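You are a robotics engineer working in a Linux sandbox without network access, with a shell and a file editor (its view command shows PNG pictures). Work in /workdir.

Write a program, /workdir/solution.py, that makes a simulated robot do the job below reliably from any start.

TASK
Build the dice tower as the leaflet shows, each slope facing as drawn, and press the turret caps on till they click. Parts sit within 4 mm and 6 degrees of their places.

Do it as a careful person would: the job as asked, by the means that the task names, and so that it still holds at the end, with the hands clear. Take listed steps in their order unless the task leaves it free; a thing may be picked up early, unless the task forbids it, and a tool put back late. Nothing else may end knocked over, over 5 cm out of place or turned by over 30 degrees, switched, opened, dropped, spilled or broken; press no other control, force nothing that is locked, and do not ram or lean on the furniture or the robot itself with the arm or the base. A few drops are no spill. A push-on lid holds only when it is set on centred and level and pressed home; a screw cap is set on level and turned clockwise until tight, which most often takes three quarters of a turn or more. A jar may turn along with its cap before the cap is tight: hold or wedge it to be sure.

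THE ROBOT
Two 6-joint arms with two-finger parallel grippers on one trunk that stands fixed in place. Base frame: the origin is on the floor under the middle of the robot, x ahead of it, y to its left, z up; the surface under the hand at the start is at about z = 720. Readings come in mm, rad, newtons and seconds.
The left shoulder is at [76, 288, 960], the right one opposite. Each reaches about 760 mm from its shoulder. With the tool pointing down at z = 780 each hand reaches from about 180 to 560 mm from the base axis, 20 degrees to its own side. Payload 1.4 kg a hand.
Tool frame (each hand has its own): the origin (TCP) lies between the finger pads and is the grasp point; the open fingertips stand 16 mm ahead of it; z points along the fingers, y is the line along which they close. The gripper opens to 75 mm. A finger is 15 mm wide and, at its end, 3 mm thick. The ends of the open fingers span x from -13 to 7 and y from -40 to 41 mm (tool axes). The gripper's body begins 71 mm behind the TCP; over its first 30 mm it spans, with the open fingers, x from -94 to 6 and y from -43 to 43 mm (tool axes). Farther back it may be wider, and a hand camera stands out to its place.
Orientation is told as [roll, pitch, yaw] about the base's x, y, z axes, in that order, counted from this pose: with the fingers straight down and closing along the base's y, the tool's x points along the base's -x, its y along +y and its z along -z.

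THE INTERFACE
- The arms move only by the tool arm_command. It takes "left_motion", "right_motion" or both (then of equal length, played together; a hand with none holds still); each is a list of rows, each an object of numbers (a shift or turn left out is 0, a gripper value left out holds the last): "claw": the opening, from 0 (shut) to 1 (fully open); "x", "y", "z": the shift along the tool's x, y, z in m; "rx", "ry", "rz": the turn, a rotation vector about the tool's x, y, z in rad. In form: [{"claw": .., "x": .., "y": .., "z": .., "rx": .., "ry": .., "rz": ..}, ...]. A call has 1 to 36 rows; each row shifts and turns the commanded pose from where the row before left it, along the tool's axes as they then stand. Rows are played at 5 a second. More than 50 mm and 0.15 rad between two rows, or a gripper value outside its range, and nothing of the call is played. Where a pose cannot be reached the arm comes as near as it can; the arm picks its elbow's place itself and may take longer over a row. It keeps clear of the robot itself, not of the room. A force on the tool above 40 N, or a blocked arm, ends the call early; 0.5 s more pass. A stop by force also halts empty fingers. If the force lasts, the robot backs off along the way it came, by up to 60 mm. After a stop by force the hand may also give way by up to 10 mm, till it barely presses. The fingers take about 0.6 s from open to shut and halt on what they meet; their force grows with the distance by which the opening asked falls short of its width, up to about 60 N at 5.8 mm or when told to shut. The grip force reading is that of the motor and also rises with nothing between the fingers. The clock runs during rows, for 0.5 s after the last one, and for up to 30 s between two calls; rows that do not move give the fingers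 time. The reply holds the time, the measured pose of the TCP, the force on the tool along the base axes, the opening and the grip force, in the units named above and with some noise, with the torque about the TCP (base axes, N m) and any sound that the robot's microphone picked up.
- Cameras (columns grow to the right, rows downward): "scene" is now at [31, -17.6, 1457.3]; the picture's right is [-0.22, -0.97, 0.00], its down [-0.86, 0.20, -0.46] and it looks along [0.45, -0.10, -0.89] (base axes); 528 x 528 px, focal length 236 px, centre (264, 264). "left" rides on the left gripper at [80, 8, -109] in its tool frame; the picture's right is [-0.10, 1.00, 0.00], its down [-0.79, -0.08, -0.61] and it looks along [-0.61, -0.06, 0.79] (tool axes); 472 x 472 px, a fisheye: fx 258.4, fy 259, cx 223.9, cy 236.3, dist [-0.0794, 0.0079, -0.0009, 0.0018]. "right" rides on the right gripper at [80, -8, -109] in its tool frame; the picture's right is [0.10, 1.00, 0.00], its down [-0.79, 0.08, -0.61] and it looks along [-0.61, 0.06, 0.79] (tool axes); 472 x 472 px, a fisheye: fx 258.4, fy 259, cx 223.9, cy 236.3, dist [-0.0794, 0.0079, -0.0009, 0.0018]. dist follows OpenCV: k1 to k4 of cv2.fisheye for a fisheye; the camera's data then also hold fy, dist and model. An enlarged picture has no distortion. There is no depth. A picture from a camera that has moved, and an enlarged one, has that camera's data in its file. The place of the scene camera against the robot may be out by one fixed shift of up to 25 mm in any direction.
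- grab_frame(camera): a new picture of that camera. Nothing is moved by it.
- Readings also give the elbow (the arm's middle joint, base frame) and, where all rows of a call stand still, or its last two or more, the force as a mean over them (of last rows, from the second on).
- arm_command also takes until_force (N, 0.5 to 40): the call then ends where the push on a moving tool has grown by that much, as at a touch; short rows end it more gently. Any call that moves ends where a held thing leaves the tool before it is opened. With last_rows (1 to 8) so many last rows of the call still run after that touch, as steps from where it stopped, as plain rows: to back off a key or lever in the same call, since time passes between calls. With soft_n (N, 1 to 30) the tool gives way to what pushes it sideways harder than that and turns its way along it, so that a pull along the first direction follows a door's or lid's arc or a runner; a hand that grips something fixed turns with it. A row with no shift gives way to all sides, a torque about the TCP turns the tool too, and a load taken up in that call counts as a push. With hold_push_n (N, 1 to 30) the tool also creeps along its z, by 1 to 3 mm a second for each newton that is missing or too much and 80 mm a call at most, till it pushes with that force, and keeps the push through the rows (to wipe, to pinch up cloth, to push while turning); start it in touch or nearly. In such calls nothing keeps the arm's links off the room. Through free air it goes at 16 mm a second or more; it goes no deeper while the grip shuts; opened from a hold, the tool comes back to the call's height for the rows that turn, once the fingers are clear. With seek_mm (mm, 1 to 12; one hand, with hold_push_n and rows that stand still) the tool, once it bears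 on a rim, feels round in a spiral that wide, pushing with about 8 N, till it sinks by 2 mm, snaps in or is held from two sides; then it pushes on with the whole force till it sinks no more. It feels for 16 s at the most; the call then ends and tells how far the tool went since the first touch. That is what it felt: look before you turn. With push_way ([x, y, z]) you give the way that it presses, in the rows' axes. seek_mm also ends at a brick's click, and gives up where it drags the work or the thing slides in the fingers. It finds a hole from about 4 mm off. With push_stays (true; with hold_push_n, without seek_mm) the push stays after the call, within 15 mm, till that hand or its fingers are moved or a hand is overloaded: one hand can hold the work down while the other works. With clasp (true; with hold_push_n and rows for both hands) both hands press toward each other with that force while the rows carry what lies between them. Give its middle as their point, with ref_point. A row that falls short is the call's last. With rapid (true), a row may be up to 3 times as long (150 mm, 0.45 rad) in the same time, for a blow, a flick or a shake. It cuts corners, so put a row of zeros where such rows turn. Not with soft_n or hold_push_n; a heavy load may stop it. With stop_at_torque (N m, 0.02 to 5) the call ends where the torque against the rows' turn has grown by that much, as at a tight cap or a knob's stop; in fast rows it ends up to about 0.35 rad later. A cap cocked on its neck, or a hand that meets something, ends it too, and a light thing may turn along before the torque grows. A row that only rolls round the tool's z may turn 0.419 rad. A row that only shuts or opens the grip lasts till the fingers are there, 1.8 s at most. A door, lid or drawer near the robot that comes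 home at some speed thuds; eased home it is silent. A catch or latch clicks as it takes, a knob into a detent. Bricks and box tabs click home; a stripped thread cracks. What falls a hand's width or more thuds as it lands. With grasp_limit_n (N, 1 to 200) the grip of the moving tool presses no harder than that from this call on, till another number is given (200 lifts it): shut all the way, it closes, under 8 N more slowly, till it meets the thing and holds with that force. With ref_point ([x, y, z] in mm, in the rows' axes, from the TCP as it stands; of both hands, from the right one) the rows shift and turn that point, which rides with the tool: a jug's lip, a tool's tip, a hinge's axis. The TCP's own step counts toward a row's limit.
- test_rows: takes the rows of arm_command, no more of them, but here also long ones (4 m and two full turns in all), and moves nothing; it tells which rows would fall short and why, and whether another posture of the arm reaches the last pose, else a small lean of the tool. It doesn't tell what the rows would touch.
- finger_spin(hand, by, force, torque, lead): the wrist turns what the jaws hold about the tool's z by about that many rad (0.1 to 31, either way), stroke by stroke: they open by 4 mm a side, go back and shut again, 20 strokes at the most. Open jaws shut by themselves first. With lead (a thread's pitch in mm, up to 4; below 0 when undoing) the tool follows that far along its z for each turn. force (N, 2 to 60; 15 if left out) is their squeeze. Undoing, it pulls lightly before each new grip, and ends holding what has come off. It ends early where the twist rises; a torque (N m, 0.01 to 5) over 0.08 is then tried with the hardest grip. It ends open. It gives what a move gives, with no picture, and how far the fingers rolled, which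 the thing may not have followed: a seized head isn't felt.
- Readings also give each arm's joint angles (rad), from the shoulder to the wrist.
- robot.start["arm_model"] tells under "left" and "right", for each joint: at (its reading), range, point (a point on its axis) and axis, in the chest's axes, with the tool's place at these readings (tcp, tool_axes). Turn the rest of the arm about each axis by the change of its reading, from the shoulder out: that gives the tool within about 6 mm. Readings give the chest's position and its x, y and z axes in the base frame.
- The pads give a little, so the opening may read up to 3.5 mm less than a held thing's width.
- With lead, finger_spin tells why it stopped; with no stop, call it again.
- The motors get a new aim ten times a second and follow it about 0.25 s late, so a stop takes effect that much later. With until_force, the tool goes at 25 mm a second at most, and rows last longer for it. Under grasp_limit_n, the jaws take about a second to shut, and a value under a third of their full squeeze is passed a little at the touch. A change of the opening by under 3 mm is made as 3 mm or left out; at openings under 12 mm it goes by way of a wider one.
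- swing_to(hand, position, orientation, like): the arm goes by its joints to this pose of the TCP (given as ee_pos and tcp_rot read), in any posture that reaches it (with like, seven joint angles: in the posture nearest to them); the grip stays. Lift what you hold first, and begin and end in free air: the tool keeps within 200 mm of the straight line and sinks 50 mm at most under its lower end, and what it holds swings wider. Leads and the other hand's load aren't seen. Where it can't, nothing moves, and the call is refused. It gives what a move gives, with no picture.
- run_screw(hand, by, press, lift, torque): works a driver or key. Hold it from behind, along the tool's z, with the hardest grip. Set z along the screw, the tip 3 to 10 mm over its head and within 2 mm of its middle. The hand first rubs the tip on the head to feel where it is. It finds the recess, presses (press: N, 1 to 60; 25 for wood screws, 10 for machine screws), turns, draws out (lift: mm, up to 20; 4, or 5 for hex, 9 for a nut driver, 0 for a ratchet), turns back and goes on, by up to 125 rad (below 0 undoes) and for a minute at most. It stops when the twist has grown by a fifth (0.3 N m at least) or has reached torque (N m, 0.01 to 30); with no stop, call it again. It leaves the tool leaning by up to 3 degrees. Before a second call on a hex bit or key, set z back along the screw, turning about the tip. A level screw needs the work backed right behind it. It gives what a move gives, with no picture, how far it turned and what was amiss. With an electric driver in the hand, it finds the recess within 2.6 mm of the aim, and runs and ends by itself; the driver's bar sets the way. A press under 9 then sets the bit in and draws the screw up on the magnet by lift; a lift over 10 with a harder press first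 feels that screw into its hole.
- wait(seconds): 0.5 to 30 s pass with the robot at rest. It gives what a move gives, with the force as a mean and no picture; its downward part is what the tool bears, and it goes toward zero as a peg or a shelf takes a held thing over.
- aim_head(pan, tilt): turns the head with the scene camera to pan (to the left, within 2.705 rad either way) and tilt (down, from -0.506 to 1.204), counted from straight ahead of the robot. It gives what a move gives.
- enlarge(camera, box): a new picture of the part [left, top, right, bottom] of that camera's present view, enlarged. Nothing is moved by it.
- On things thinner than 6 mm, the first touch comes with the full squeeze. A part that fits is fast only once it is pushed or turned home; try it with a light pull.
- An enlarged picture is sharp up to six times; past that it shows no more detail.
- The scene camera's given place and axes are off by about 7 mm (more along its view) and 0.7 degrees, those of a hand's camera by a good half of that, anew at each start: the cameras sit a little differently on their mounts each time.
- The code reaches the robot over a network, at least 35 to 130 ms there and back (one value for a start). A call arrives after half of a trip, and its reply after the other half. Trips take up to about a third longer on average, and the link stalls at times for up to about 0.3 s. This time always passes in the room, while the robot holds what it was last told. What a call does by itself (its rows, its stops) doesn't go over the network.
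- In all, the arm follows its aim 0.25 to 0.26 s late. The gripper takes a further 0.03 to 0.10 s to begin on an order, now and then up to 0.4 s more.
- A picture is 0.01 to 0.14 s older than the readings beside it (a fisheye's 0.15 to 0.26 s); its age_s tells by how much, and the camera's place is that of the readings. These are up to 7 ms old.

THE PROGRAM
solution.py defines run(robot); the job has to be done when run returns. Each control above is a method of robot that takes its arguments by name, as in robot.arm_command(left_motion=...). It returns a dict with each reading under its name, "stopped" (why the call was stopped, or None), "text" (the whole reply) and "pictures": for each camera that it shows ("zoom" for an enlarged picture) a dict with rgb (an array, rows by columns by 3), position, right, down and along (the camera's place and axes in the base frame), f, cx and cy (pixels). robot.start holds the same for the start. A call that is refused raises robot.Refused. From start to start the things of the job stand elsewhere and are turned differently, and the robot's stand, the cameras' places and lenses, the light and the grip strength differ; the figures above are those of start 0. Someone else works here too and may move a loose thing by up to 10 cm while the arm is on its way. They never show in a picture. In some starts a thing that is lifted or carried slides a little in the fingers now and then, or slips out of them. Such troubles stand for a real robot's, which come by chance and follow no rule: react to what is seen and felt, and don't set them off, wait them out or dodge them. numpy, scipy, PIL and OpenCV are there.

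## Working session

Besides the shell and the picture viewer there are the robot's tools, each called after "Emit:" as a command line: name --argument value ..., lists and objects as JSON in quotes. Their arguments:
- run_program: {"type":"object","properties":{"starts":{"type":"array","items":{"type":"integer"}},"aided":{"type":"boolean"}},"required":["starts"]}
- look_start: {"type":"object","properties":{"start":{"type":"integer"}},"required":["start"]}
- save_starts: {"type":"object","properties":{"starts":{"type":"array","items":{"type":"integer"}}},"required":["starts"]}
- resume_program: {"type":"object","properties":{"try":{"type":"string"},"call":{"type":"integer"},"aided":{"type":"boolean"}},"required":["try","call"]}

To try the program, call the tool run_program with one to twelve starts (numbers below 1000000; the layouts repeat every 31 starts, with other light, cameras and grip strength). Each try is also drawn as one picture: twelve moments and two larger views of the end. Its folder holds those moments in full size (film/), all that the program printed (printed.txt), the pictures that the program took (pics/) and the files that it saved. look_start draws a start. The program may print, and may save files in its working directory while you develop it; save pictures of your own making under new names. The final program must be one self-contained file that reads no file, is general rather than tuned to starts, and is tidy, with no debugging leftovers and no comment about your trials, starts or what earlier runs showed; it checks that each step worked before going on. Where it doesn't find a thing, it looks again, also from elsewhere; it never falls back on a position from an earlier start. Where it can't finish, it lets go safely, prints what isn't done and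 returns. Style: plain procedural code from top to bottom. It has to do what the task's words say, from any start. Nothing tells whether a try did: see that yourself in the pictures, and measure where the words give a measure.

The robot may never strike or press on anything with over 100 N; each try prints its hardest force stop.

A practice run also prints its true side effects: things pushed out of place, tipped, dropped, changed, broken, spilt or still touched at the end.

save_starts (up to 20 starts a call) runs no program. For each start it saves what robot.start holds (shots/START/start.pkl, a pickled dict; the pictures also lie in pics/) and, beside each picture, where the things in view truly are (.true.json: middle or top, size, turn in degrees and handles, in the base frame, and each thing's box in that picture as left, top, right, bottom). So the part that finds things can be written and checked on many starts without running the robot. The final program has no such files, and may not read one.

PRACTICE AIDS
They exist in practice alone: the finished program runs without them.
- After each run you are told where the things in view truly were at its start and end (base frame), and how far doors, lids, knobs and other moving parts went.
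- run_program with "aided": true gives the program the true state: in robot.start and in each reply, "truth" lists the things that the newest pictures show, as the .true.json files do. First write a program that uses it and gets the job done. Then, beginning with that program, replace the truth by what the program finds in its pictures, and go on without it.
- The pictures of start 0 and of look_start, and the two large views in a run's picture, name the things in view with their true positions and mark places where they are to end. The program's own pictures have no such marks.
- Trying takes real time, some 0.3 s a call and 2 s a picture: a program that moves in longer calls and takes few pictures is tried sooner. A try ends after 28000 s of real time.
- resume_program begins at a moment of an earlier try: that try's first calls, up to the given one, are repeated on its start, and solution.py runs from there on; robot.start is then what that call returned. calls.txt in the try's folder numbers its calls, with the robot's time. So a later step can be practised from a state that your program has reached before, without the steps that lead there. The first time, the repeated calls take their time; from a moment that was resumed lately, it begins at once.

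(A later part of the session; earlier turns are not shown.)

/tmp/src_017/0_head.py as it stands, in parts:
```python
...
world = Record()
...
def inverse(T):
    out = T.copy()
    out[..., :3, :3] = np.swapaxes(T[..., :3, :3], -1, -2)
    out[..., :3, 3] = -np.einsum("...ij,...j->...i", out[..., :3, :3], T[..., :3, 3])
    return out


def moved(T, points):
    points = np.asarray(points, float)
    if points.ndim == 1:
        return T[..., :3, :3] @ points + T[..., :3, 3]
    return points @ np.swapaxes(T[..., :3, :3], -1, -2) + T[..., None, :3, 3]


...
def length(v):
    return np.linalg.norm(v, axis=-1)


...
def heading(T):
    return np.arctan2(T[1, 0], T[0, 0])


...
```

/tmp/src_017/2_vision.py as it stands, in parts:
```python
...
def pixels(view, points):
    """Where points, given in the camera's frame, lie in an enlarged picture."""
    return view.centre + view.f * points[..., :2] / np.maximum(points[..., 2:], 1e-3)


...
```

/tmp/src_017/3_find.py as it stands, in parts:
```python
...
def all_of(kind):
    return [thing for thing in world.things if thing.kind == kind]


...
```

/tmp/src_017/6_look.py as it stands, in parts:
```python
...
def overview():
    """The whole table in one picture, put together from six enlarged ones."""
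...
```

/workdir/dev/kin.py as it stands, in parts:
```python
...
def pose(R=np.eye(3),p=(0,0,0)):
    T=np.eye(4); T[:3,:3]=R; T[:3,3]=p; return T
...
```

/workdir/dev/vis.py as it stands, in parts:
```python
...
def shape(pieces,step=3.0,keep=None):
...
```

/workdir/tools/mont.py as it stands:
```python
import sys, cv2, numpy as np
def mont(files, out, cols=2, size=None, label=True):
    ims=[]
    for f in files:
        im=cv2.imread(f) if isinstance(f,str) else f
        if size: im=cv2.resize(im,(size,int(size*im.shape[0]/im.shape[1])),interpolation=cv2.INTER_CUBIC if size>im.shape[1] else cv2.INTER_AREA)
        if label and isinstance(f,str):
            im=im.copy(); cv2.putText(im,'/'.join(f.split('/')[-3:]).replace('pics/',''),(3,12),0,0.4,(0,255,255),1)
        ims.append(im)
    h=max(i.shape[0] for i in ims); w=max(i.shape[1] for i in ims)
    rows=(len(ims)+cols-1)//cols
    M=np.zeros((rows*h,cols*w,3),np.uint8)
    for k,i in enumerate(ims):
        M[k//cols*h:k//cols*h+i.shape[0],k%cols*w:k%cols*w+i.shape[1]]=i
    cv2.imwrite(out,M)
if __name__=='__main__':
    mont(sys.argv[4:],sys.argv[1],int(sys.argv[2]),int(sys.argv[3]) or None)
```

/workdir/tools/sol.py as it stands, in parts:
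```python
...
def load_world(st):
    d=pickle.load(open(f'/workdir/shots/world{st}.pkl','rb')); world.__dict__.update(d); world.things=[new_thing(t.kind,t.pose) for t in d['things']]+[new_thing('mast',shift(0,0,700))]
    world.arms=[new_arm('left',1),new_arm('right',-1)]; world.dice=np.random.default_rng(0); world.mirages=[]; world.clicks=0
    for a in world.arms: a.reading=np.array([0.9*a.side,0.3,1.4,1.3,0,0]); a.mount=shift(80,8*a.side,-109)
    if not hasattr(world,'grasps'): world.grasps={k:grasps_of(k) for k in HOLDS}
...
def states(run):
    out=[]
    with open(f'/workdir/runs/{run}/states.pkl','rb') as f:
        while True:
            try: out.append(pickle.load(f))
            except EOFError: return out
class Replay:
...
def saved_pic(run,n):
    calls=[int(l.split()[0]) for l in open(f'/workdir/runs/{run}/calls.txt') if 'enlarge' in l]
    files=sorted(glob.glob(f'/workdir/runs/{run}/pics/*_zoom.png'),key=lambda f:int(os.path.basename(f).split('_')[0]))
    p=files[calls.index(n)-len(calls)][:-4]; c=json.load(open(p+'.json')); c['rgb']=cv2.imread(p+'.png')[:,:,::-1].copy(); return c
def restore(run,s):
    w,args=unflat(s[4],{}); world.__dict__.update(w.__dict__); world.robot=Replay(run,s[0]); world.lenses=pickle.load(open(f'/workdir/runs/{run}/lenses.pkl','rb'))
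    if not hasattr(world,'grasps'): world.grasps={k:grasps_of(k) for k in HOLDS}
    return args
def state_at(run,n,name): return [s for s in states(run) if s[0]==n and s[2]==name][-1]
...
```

```bash
cd /workdir && for s in 17 11; do echo "=== $s"; head -12 runs/017_start$s/printed.txt; done; awk '/do_step/{on=($NF>=12&&$NF<=15)} on' runs/017_start17/trace.txt | grep -E "plan_hop|RAISE|drag|heard|search_table" | sed 's/  */ /g' | cut -c1-230 | head -30; echo; awk '/do_step/{if($NF>=11&&$NF<=15)on=1} on' runs/017_start11/trace.txt | grep -E "plan_hop|RAISE|drag|heard|look_closely" | sed 's/  */ /g' | cut -c1-190 | head -40
```

```text
=== 17
Trying again: the right arm cannot reach so far.
Trying again: the right arm cannot reach so far.
Trying again: no way to take the cap.
Trying again: no way to take the cap.
Trying again: no way to take the cap.
Trying again: no way to take the cap.
Trying again: no way to take the cap.
Trying again: no way to take the cap.
Trying again: no way to take the cap.
Trying again: no way to take the cap.
skipping no way to take the cap
The tower is built.
=== 11
Trying again: the cap is not where it seemed to be.
Trying again: the left arm did not get there (stopped in row 5 (left hand): the force on the tool passed its limit at 40 N (the readings are from after the stop); the commanded pose is now the measured one).
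skipping no progress
The tower is built.
calls 932 sim 2008.5 real 4035 cpu 305
 335 627.4 = plan_hop left grasp[-0 0 11 22] T[527 233 747 0] place[405 133 728 148] T[405 133 747 0] q[-0.24 1.03 1.22 0.89 -0.00 1.47][-0.55 0.79 1.70 0.65 0.00 1.05] cpu 0.9
 361 681.2 = plan_hop right grasp[-1 0 13 22] T[404 130 748 20] place[484 -15 888 -13] T[481 -18 908 20] q[0.89 1.20 0.87 0.72 -0.05 -0.15][0.58 0.84 0.92 1.04 -0.08 -0.22] cpu 0.7
 408 773.7 !! {'heard': 'snap', 23: 'heard: snap'}
 412 781.3 RAISE let_go Trouble('the right arm cannot reach so far') 
 424 801.8 = search_table wall@[572 -341 728 2 0] window@[573 -396 728 2 0] wall@[575 -451 728 2 0] gate@[576 -506 728 2 0] chute@[462 276 728 23 0] chute@[542 383 720 -18 0] ramp@[371 -200 720 5 0] cap@[351 387 731 -175 90] cap@[
 427 815.4 = plan_hop left grasp[-2 0 10 22] T[332 253 738 45] place[528 150 728 119] T[521 154 744 45] q[-0.73 0.80 2.34 0.15 -0.77 1.35][-0.26 0.76 2.00 -0.38 0.20 0.21] cpu 1.0
 455 877.7 = plan_hop left grasp[-1 0 13 22] T[530 152 749 15] place[395 3 888 -13] T[393 5 909 15] q[-0.31 1.02 1.23 0.63 -0.00 -0.02][-0.72 0.62 1.28 0.98 0.01 0.02] cpu 1.0
 493 942.6 !! {'heard': 'snap'}
 502 953.4 = plan_hop left grasp[-2 0 9 22] T[361 388 741 5] place[415 419 731 113] T[412 427 741 5] q[0.25 0.74 1.85 0.63 -0.01 0.16][0.50 0.74 1.86 0.56 0.09 -1.47] cpu 0.9
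 522 999.5 = plan_hop left grasp[-2 0 10 22] T[410 435 738 45] place[387 130 728 -77] T[385 137 744 45] q[0.75 1.09 1.55 0.83 0.73 -1.09][-0.25 0.58 2.31 -0.18 0.67 0.93] cpu 1.0
 552 1055.4 = plan_hop right grasp[-1 0 13 22] T[385 126 749 15] place[462 -103 887 -13] T[460 -104 908 15] q[0.92 1.24 0.78 0.86 -0.02 -0.07][0.46 0.63 1.27 0.99 0.04 0.16] cpu 0.9
 576 1106.0 RAISE take Trouble('the right arm cannot reach so far') 
 586 1119.3 = search_table wall@[572 -341 728 2 0] window@[573 -396 728 2 0] wall@[575 -451 728 2 0] gate@[576 -506 728 2 0] chute@[462 276 728 23 0] chute@[542 383 720 -18 0] ramp@[371 -200 720 5 0] cap@[758 435 731 59 89] cpu 0.
 586 1119.3 = plan_hop right grasp[-0 -1 14 20] T[268 -562 996 8] place[464 -104 887 -13] T[463 -105 908 13] q[-0.90 0.28 1.43 1.29 0.01 0.01][0.45 0.66 1.21 1.04 0.03 0.15] cpu 0.5
 608 1159.4 !! {'heard': 'snap'}
 616 1169.5 = plan_hop None cap@[758 435 731 59 90]
 616 1169.5 drag cap@[758 435 731 59 90] 
 616 1169.5 RAISE drag Trouble('no way to take the cap') 
 626 1187.9 = search_table wall@[572 -341 728 2 0] window@[573 -396 728 2 0] wall@[575 -451 728 2 0] gate@[576 -506 728 2 0] chute@[462 276 728 23 0] chute@[542 383 720 -18 0] ramp@[371 -200 720 5 0] cap@[758 435 731 59 90] cpu 0.
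 626 1187.9 = plan_hop None cap@[758 435 731 59 90]
 626 1187.9 drag cap@[758 435 731 59 90] 
 626 1187.9 RAISE drag Trouble('no way to take the cap') 
 634 1196.8 = search_table wall@[572 -341 728 2 0] window@[573 -396 728 2 0] wall@[575 -451 728 2 0] gate@[576 -506 728 2 0] chute@[462 276 728 23 0] chute@[542 383 720 -18 0] ramp@[371 -200 720 5 0] cap@[758 435 731 59 90] cpu 0.
 634 1196.8 = plan_hop None cap@[758 435 731 59 90]
 634 1196.8 drag cap@[758 435 731 59 90] 
 634 1196.8 RAISE drag Trouble('no way to take the cap') 
 642 1205.2 = search_table wall@[572 -341 728 2 0] window@[573 -396 728 2 0] wall@[575 -451 728 2 0] gate@[576 -506 728 2 0] chute@[462 276 728 23 0] chute@[542 383 720 -18 0] ramp@[371 -200 720 5 0] cap@[758 435 731 59 90] cpu 0.
 642 1205.2 = plan_hop None cap@[758 435 731 59 90]
 642 1205.2 drag cap@[758 435 731 59 90] 
 642 1205.2 RAISE drag Trouble('no way to take the cap') 

 311 594.7 = plan_hop left grasp[0 52 22 12] T[493 222 758 20] place[380 -111 876 -13] T[388 -59 905 20] q[-0.18 0.75 1.72 0.32 0.01 0.03][-0.85 0.74 1.10 1.01 -0.20 -0.60] cpu 0.1
 345 657.0 = plan_hop None cap@[593 275 736 -74 119]
 345 657.0 = plan_hop left grasp[-2 0 12 22] T[474 318 747 40] place[334 183 728 47] T[329 177 745 50] q[0.38 0.87 1.94 0.20 0.69 -1.78][-0.77 0.57 2.31 0.29 -0.87 -1.61] cpu 1.3
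 366 709.3 = plan_hop right grasp[-1 0 13 22] T[332 183 748 20] place[432 -74 888 -13] T[429 -75 908 20] q[1.05 1.23 0.81 0.76 -0.09 -0.25][0.56 0.49 1.50 0.82 0.09 0.24] cpu 0.7
 407 787.7 !! {'heard': 'snap', 23: 'heard: snap'}
 415 797.0 = plan_hop None cap@[593 275 736 -74 119]
 415 797.0 = plan_hop left grasp[-2 0 8 22] T[566 317 749 10] place[455 457 731 111] T[453 464 741 10] q[0.06 1.18 0.90 0.98 -0.16 -1.11][0.43 0.86 1.57 0.70 -0.17 -1.51] cpu 1.1
 438 849.7 = plan_hop None cap@[593 275 736 -74 119]
 438 849.7 = plan_hop left grasp[-2 0 10 22] T[451 470 739 40] place[534 379 728 -178] T[530 372 743 50] q[0.72 1.21 1.20 1.01 0.65 -1.12][-0.04 0.85 1.78 0.03 -0.76 -0.93] cpu 1.0
 459 892.7 = plan_hop None cap@[593 275 736 -74 119]
 459 892.7 = plan_hop left grasp[-1 0 13 22] T[533 378 749 15] place[346 -56 888 -12] T[344 -54 908 15] q[0.16 0.97 1.33 0.58 -0.03 -0.12][-0.89 0.66 1.21 1.01 -0.04 -0.15] cpu 0.8
 493 956.1 !! {'heard': 'snap'}
 501 966.3 = plan_hop None cap@[593 275 736 -74 119]
 501 966.3 = plan_hop left grasp[-2 0 7 22] T[622 493 740 30] place[478 493 731 115] T[477 496 740 30] q[0.32 1.26 0.84 0.53 -0.08 -0.14][0.34 1.01 1.29 0.89 -0.52 -1.67] cpu 1.3
 523 1020.4 = plan_hop None cap@[593 275 736 -74 119]
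 523 1020.4 = plan_hop left grasp[-2 0 10 22] T[474 507 739 40] place[330 176 728 63] T[324 172 743 50] q[0.75 1.37 0.87 1.17 0.65 -1.15][-0.79 0.51 2.50 -0.09 -0.85 -1.27] cpu 0.9
 543 1062.8 = plan_hop right grasp[-1 0 13 22] T[336 174 748 20] place[414 -162 889 -13] T[411 -163 909 20] q[1.04 1.19 0.89 0.71 0.01 0.04][0.38 0.28 1.79 0.73 0.03 0.07] cpu 1.0
 585 1145.7 !! {'heard': 'snap'}
 593 1155.0 = plan_hop None cap@[593 275 736 -74 119]
 593 1155.0 drag cap@[593 275 736 -74 119] 
 620 1210.3 RAISE do_step Replan() 
 620 1210.3 look_closely cap@[597 293 731 -115 90] 
 623 1228.1 RAISE do_step Replan() 
 623 1228.1 = plan_hop None cap@[594 298 731 -117 90]
 623 1228.1 drag cap@[594 298 731 -117 90] 
 636 1257.2 RAISE do_step Replan() 
 636 1257.2 look_closely cap@[597 294 731 65 90] 
 638 1270.2 RAISE do_step Replan() 
 638 1270.2 = plan_hop None cap@[594 299 731 -117 90]
 638 1270.2 drag cap@[594 299 731 -117 90] 
 651 1299.8 RAISE do_step Replan() 
 651 1299.8 look_closely cap@[591 290 739 64 90] 
 653 1313.5 RAISE do_step Replan() 
 653 1313.5 = plan_hop None cap@[594 299 731 63 90]
 653 1313.5 drag cap@[594 299 731 63 90] 
 676 1356.8 RAISE do_step Replan() 
 676 1356.8 look_closely cap@[597 294 731 65 89] 
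 678 1367.0 RAISE do_step Replan() 
 678 1367.0 = plan_hop None cap@[592 300 729 -118 90]
 678 1367.0 drag cap@[592 300 729 -118 90] 
```

```bash
cd /workdir && for s in 17 11; do grep search_table runs/017_start$s/trace.txt | head -2 | sed 's/  */ /g; s/wall.*gate@\[[^]]*\]//' | cut -c1-400; done; cat > /tmp/j.py <<'E'
import sys; sys.path.insert(0,'/workdir/tools')
from sol import *
for st in range(20):
    try: load_world(st)
    except Exception as e: continue
    print(st,[ (np.round(t.pose[:3,3]).astype(int).tolist(), int(np.degrees(np.arccos(min(1,t.pose[2,2])))), int(length(t.pose[:2,3]-(60,300)))) for t in world.things if t.kind=='cap'])
E
python3 /tmp/j.py; ls shots | head -50
```

```text
 47 96.0 = search_table post@[392 -346 728 2 0] post@[393 -401 728 2 0] post@[395 -456 728 2 0] post@[396 -511 728 2 0]  fence@[458 -384 728 92 0] crown@[614 116 728 -8 0] chute@[462 276 728 23 0] chute@[542 383 720 -18 0] ramp@[371 -200 720 5 0] cap@[351 387 731 -175 90] cap@[341 266 731 57 90] cap@[758 435 731 59 89] cap@[527 233 728 -115 0] cpu 9.4
 424 801.8 = search_table  chute@[462 276 728 23 0] chute@[542 383 720 -18 0] ramp@[371 -200 720 5 0] cap@[351 387 731 -175 90] cap@[341 266 731 57 90] cap@[758 435 731 59 89] cap@[493 -17 877 73 1] cpu 0.0
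 47 105.1 = search_table post@[353 -233 728 -12 0] post@[342 -287 728 -12 0] post@[331 -341 728 -12 0] post@[320 -395 728 -12 0]  fence@[409 -285 728 78 0] crown@[485 171 728 -12 0] chute@[365 339 727 -116 0] chute@[341 439 722 -111 10] ramp@[342 55 720 57 0] cap@[564 311 739 -113 90] cap@[619 492 731 28 90] cap@[593 275 736 -73 119] cap@[483 303 739 -58 89] cpu 11.7
 620 1210.3 = search_table  chute@[339 335 726 -122 0] chute@[330 436 724 55 10] ramp@[342 55 720 57 0] cap@[597 293 731 -115 90] cpu 2.3
0 [([374, -68, 731], 85, 483), ([538, 47, 732], 89, 540), ([412, 141, 739], 89, 386), ([207, 187, 732], 89, 185)]
1 [([311, 30, 730], 85, 368), ([430, 181, 738], 85, 388), ([439, 125, 737], 90, 417), ([329, 168, 739], 89, 299)]
2 [([324, 299, 731], 88, 263), ([603, 34, 732], 89, 605), ([273, 36, 722], 0, 338), ([456, 149, 728], 0, 423)]
3 [([281, 483, 731], 89, 287), ([426, 140, 732], 89, 399), ([346, 64, 731], 89, 371), ([376, 337, 727], 0, 318)]
4 [([380, 468, 735], 115, 361), ([532, 214, 731], 86, 479), ([416, 107, 731], 89, 405), ([360, 324, 728], 1, 300)]
5 [([740, 340, 731], 89, 680), ([277, 82, 731], 89, 308), ([640, 192, 730], 89, 589), ([418, 359, 737], 78, 362)]
6 [([236, 311, 732], 89, 176), ([325, 403, 732], 89, 284), ([585, 367, 731], 88, 529), ([426, 241, 737], 90, 370)]
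7 [([399, 139, 737], 90, 375), ([257, 300, 739], 86, 196), ([423, 238, 724], 0, 368), ([362, 349, 730], 88, 305)]
8 [([337, -23, 732], 86, 425), ([599, 203, 730], 89, 547), ([543, 169, 739], 86, 500), ([486, 183, 738], 89, 441)]
9 [([688, 437, 731], 89, 642), ([430, 328, 738], 89, 370), ([626, 199, 731], 90, 574), ([386, 173, 738], 88, 349)]
0
1
10
11
12
13
14
15
16
17
18
19
2
3
4
5
6
7
8
9
world0.pkl
world1.pkl
world2.pkl
world3.pkl
world4.pkl
world5.pkl
world6.pkl
world7.pkl
world8.pkl
world9.pkl
```

View /workdir/runs/017_start17/film.png

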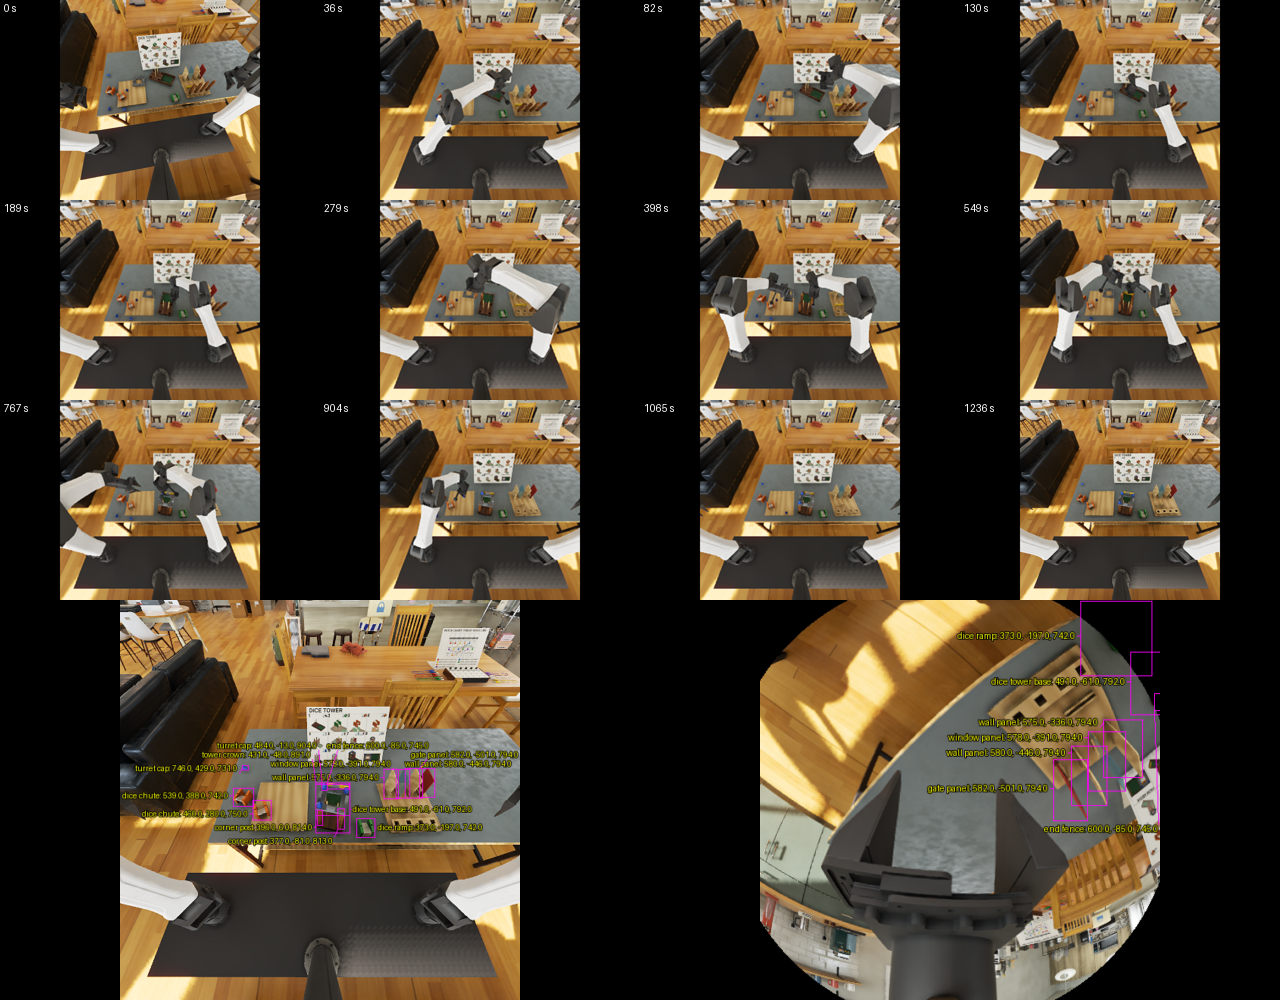

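```bash
cd /workdir/tools && cat > /tmp/k.py <<'E'
import sys; sys.path.insert(0,'/workdir/tools')
from sol import *
run='017_start11'
ims=[]
for n in (621,622,637,652):
    try: ims.append(np.ascontiguousarray(saved_pic(run,n)['rgb'][:,:,::-1]))
    except Exception as e: print(n,e)
for n in (623,638,653,678):
    try: ims.append(np.ascontiguousarray(saved_pic(run,n)['rgb'][:,:,::-1]))
    except Exception as e: print(n,e)
mont(ims,'/workdir/v/a.png',4,400)
s=state_at(run,623,'plan_hop'); a=restore(run,s); print(a[0].pose, world.boards)
E
python3 /tmp/k.py; grep -n "def ground" -A12 ../src/3_find.py; grep -n "def resting" -A8 ../src/3_find.py; grep -n "def new_thing" -A8 ../src/3_find.py
```

```text
621 621 is not in list
622 622 is not in list
637 637 is not in list
652 652 is not in list
[[ -0.    -0.89  -0.45 594.06]
 [ -0.     0.45  -0.89 298.19]
 [  1.     0.    -0.   731.  ]
 [  0.     0.     0.     1.  ]] [array([[ 273.32, -423.31],
       [ 321.92, -188.28],
       [ 547.52, -480.  ],
       [ 596.12, -244.98]]), array([[302., 152.],
       [586., 152.],
       [586., 412.],
       [302., 412.]], dtype=float32)]
102:def ground(points, inset=0):
103-    """The height of the table or board under the points, with the boards taken as smaller by an inset."""
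104-    on_board = np.zeros(np.shape(points)[:-1], bool)
105-    for board in world.boards:
106-        on_board |= depth_inside(board, points) > inset
107-    return TABLE + BOARD * on_board
108-
109-
110-def resting(kind, rest):
111-    """The pose of a part that rests in this way with its middle over the origin. A rest's height leaves a gap under it."""
112-    shape = KINDS[kind].model
113-    x, y, _ = moved(rest, shape.middle)
114-    return shift(-x, -y, rest[2, 3] - moved(rest, shape.corners)[:, 2].min()) @ rest
110:def resting(kind, rest):
111-    """The pose of a part that rests in this way with its middle over the origin. A rest's height leaves a gap under it."""
112-    shape = KINDS[kind].model
113-    x, y, _ = moved(rest, shape.middle)
114-    return shift(-x, -y, rest[2, 3] - moved(rest, shape.corners)[:, 2].min()) @ rest
115-
116-
117-def scan(view, kind, rest, places, step, screens):
118-    """Tries a resting part at each place with every heading; gives the best score and pose for each place."""
84:def new_thing(kind, pose):
85-    """step and seat: the step that has built a part in, and where it sits on the base; rise: how far it has to be
86-    lifted to be free; racked: whether it stands in the rack; sure: whether its pose is known well enough to take it;
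87-    home: where it was last taken from; failures: the names of the arms that have had trouble with it."""
88-    return Record(kind=kind, pose=pose, step=None, seat=None, rise=KINDS[kind].rise, racked=False, sure=True, home=pose,
89-                  failures=[])
90-
91-
92-def all_of(kind):
```

View /workdir/v/a.png

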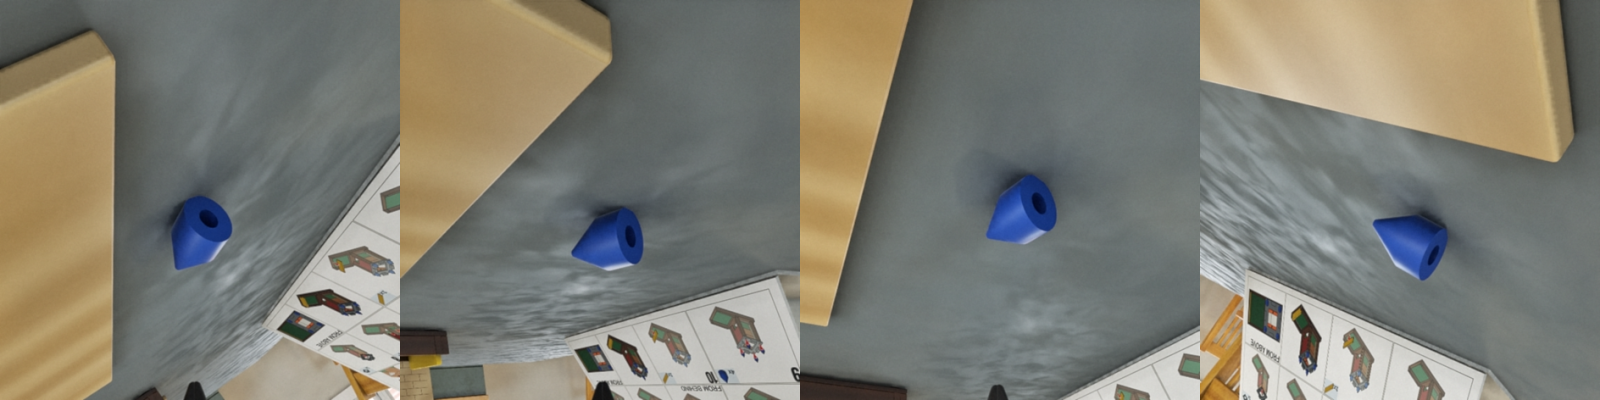

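```bash
cd /workdir/tools && sed -n 52,100p ../src/3_find.py; cat > /tmp/k.py <<'E'
import sys; sys.path.insert(0,'/workdir/tools')
from sol import *
ims=[]
for run in sorted(glob.glob('/workdir/runs/01[67]_*')):
    run=os.path.basename(run)
    try: s=[s for s in states(run) if s[2]=='do_step'][0]
    except Exception as e: continue
    restore(run,s); rack=all_of('rack')[0]
    txt=''
    for b in world.boards[1:]:
        (c,sz,an)=cv2.minAreaRect(np.float32(b)); txt+=' %s %s %.0f in rack %s'%(np.round(c),np.round(sz),an,moved(inverse(rack.pose),[*c,720]).round()[:2])
    print(run,'rack %.0f'%np.degrees(heading(rack.pose)),txt)
    world.robot=Replay(run,s[0]-6)
    v=overview(); g=np.stack(np.meshgrid(np.arange(650,-150,-2.5),np.arange(850,150,-2.5)),-1)[...,::-1]; g=np.concatenate([g,g[...,:1]*0+728],-1)
    u=pixels(v,moved(inverse(world.head),g.reshape(-1,3))).reshape(*g.shape[:2],2).astype(np.float32); im=cv2.remap(np.ascontiguousarray(v.rgb[:,:,::-1]),u[...,0],u[...,1],cv2.INTER_LINEAR)
    for b in world.boards[1:]: cv2.polylines(im,[np.int32(np.c_[650-b[:,1],850-b[:,0]]/2.5)],True,(0,0,255))
    cv2.putText(im,run[4:],(5,15),0,.5,(0,255,255)); ims.append(im)
while len(ims)%5: ims.append(ims[0]*0)
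cv2.imwrite('/workdir/v/a.png',np.vstack([np.hstack(ims[k:k+5]) for k in range(0,len(ims),5)]))
E
python3 /tmp/k.py
```

```text
def map_table(view):
    """Notes the outlines of the table and of the boards on it, and where the leaflet stands."""
    grid = np.stack(np.meshgrid(np.arange(170, 900, 4), np.arange(-700, 700, 4), [TABLE + 4], indexing="ij"), -1)[:, :, 0]
    u = np.round(pixels(view, moved(inverse(chained(view.chain)), grid))).astype(int).clip(0, view.size - 1)
    bright = view.rgb[u[..., 1], u[..., 0]].mean(-1)
    grey, wooden = (likeness(view, grid, PAINT_NUMBER[name]) for name in ("table", "board"))
    bright /= np.median(bright[grey > 0.3])

    def patches(mask, least):
        mask = cv2.morphologyEx(mask.astype(np.uint8), cv2.MORPH_OPEN, np.ones((3, 3), np.uint8))
        _, labels, stats, _ = cv2.connectedComponentsWithStats(mask, connectivity=4)
        return [grid[labels == k][:, :2].astype(np.float32) for k in np.flatnonzero(stats[:, 4] > least) if k]

    world.table = cv2.convexHull(np.vstack(patches((grey > 0.1) & (bright > 0.68) & (bright < 1.4), 800)))
    world.boards = [moved(rack.pose, list(product((-40, 240), (-120, 120), [0])))[:, :2] for rack in all_of("rack")]
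    if world.boards:
        wooden_top = (wooden > 0.3) & (depth_inside(world.table, grid) > 0) & (depth_inside(world.boards[0], grid) < -90)
        world.boards += [cv2.boxPoints(cv2.minAreaRect(patch)) for patch in patches(wooden_top, 800)]
    paper = patches((bright > 1.4) & (likeness(view, grid, PAINT_NUMBER["paper"]) > 0.1) & (grid[..., 0] > 600), 300)
    if paper:
        rim = cv2.convexHull(np.vstack(paper))[:, 0]
        sides = np.roll(rim, -1, 0) - rim
        k = sides[:, 1].argmin()
        pose = shift(*rim[k], TABLE) @ turn(Z, np.arctan2(sides[k, 0], -sides[k, 1]))
        local = moved(inverse(pose), np.c_[np.vstack(paper), np.zeros(sum(map(len, paper)))])
        foot = local[local[:, 0] < 30, 1]
        pose = pose @ shift(0, (foot.min() + foot.max()) / 2)
        world.things = [thing for thing in world.things if thing.kind != "leaflet"] + [new_thing("leaflet", pose)]


def new_thing(kind, pose):
    """step and seat: the step that has built a part in, and where it sits on the base; rise: how far it has to be
    lifted to be free; racked: whether it stands in the rack; sure: whether its pose is known well enough to take it;
    home: where it was last taken from; failures: the names of the arms that have had trouble with it."""
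    return Record(kind=kind, pose=pose, step=None, seat=None, rise=KINDS[kind].rise, racked=False, sure=True, home=pose,
                  failures=[])


def all_of(kind):
    return [thing for thing in world.things if thing.kind == kind]


def depth_inside(polygon, points):
    """How far inside a convex outline the points are; outside it is below zero."""
    sides = ConvexHull(polygon.reshape(-1, 2)).equations
    return -(points[..., :2] @ sides[:, :2].T + sides[:, 2]).max(-1)

016_start0 rack 5  [398. 194.] [260. 280.] 90 in rack [155. 618.]Traceback (most recent call last):
  File "/tmp/k.py", line 14, in <module>
    v=overview(); g=np.stack(np.meshgrid(np.arange(650,-150,-2.5),np.arange(850,150,-2.5)),-1)[...,::-1]; g=np.concatenate([g,g[...,:1]*0+728],-1)
  File "/workdir/src/6_look.py", line 31, in overview
    tiles = [enlarged("scene", world.head, place, 0.31 * length(place - world.head[:3, 3])) for place in places]
             ~~~~~~~~^^^^^^^^^^^^^^^^^^^^^^^^^^^^^^^^^^^^^^^^^^^^^^^^^^^^^^^^^^^^^^^^^^^^^^
  File "/workdir/src/6_look.py", line 16, in enlarged
    return world.robot.enlarge(camera=camera, box=box)["pictures"]["zoom"]
           ~~~~~~~~~~~~~~~~~~~^^^^^^^^^^^^^^^^^^^^^^^^
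  File "/workdir/tools/sol.py", line 49, in enlarge
    s.n+=1; return {'pictures':{'zoom':saved_pic(s.run,s.n)}}
                                       ~~~~~~~~~^^^^^^^^^^^
  File "/workdir/tools/sol.py", line 53, in saved_pic
    p=files[calls.index(n)-len(calls)][:-4]; c=json.load(open(p+'.json')); c['rgb']=cv2.imread(p+'.png')[:,:,::-1].copy(); return c
            ~~~~~~~~~~~^^^
ValueError: 110 is not in list
```

View /workdir/v/a.png

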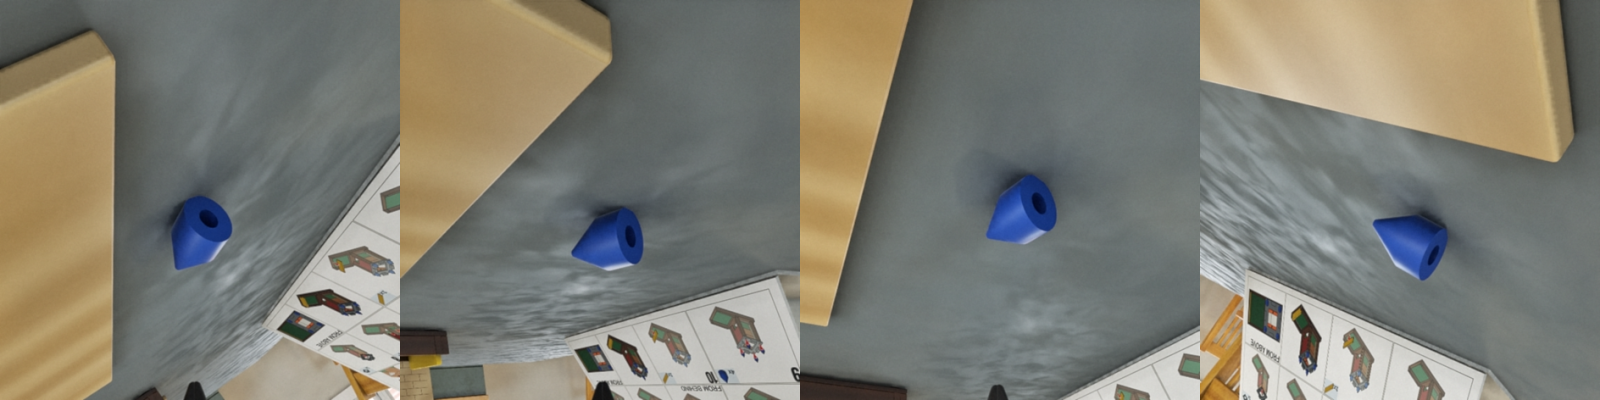

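```bash
cd /workdir/tools && sed -i 's/    world.robot=Replay(run,s\[0\]-6)/    E=[int(l.split()[0]) for l in open(f"\/workdir\/runs\/{run}\/calls.txt") if "enlarge" in l]; world.robot=Replay(run,max(n for n in E if n<s[0]+2 and all(n+k in E for k in range(6)) and n+6 not in E)-1)/' /tmp/k.py && python3 /tmp/k.py
```

```text
016_start0 rack 5  [398. 194.] [260. 280.] 90 in rack [155. 618.]
016_start1 rack -10  [446. 198.] [284. 261.] 2 in rack [ -8. 620.]
016_start2 rack 3  [432. 110.] [260. 284.] 90 in rack [115. 595.]
016_start3 rack -6  [370. 290.] [260. 280.] 90 in rack [ 53. 642.]
016_start4 rack -1  [338. 294.] [260. 280.] 90 in rack [ 59. 630.]
016_start5 rack -1  [454. 296.] [256. 280.] 90 in rack [102. 621.]
016_start8 rack -1  [466. 196.] [256. 280.] 90 in rack [ 96. 622.]
017_start10 rack -11  [451. 192.] [261. 284.] 89 in rack [-11. 626.]
017_start11 rack -12  [444. 282.] [260. 284.] 90 in rack [-16. 605.]
017_start12 rack -2  [346. 298.] [260. 280.] 90 in rack [ 73. 636.]
017_start13 rack -8  [413. 222.] [284. 263.] 3 in rack [ 58. 604.]
017_start14 rack -13  [458. 250.] [260. 280.] 90 in rack [-26. 617.]
017_start16 rack 1  [406. 199.] [283. 261.] 7 in rack [ 98. 621.]
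017_start17 rack 2  [507. 191.] [262. 285.] 89 in rack [130. 616.]
017_start18 rack -8  [410. 200.] [256. 280.] 90 in rack [  4. 622.]
017_start19 rack -6  [453. 153.] [283. 261.] 5 in rack [ 45. 617.]
```

View /workdir/v/a.png

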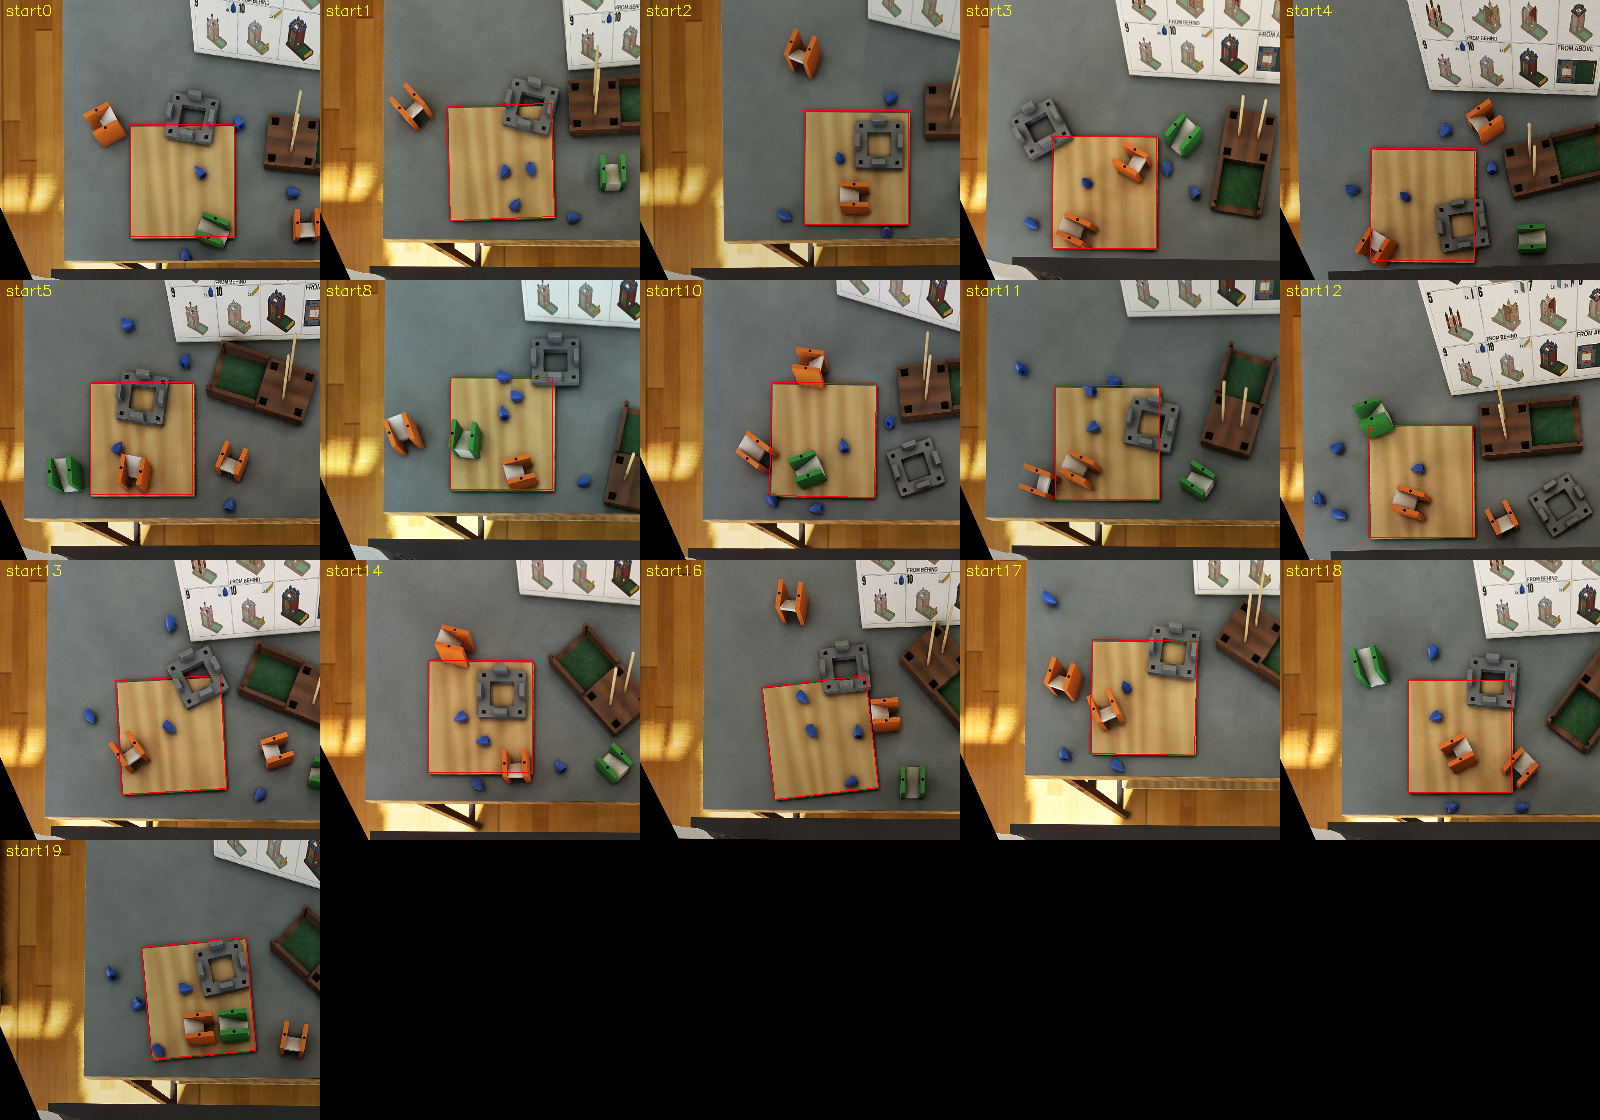

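```bash
cd /workdir/tools && cat > /tmp/k2.py <<'E'
import sys; sys.path.insert(0,'/workdir/tools')
from sol import *
ims=[]; run='017_start11'
s=[s for s in states(run) if s[2]=='do_step'][0]; restore(run,s)
E=[int(l.split()[0]) for l in open(f"/workdir/runs/{run}/calls.txt") if "enlarge" in l]
N=[n for n in E if all(n+k in E for k in range(6)) and n+6 not in E]; print(N)
for n in N[1:6]+N[-1:]:
    world.robot=Replay(run,n-1)
    v=overview(); g=np.stack(np.meshgrid(np.arange(550,50,-1.25),np.arange(720,250,-1.25)),-1)[...,::-1]; g=np.concatenate([g,g[...,:1]*0+728],-1)
    u=pixels(v,moved(inverse(world.head),g.reshape(-1,3))).reshape(*g.shape[:2],2).astype(np.float32); im=cv2.remap(np.ascontiguousarray(v.rgb[:,:,::-1]),u[...,0],u[...,1],cv2.INTER_LINEAR)
    for b in world.boards[1:]: cv2.polylines(im,[np.int32(np.c_[550-b[:,1],720-b[:,0]]/1.25)],True,(0,0,255))
    cv2.putText(im,str(n),(5,15),0,.5,(0,255,255)); ims.append(im)
cv2.imwrite('/workdir/v/a.png',np.vstack([np.hstack(ims[k:k+3]) for k in range(0,len(ims),3)]))
E
python3 /tmp/k2.py
```

```text
[10, 42, 615, 631, 646, 671, 696, 713, 728, 745, 761, 777, 793, 809, 827, 844, 860, 875, 891, 908, 927]
```

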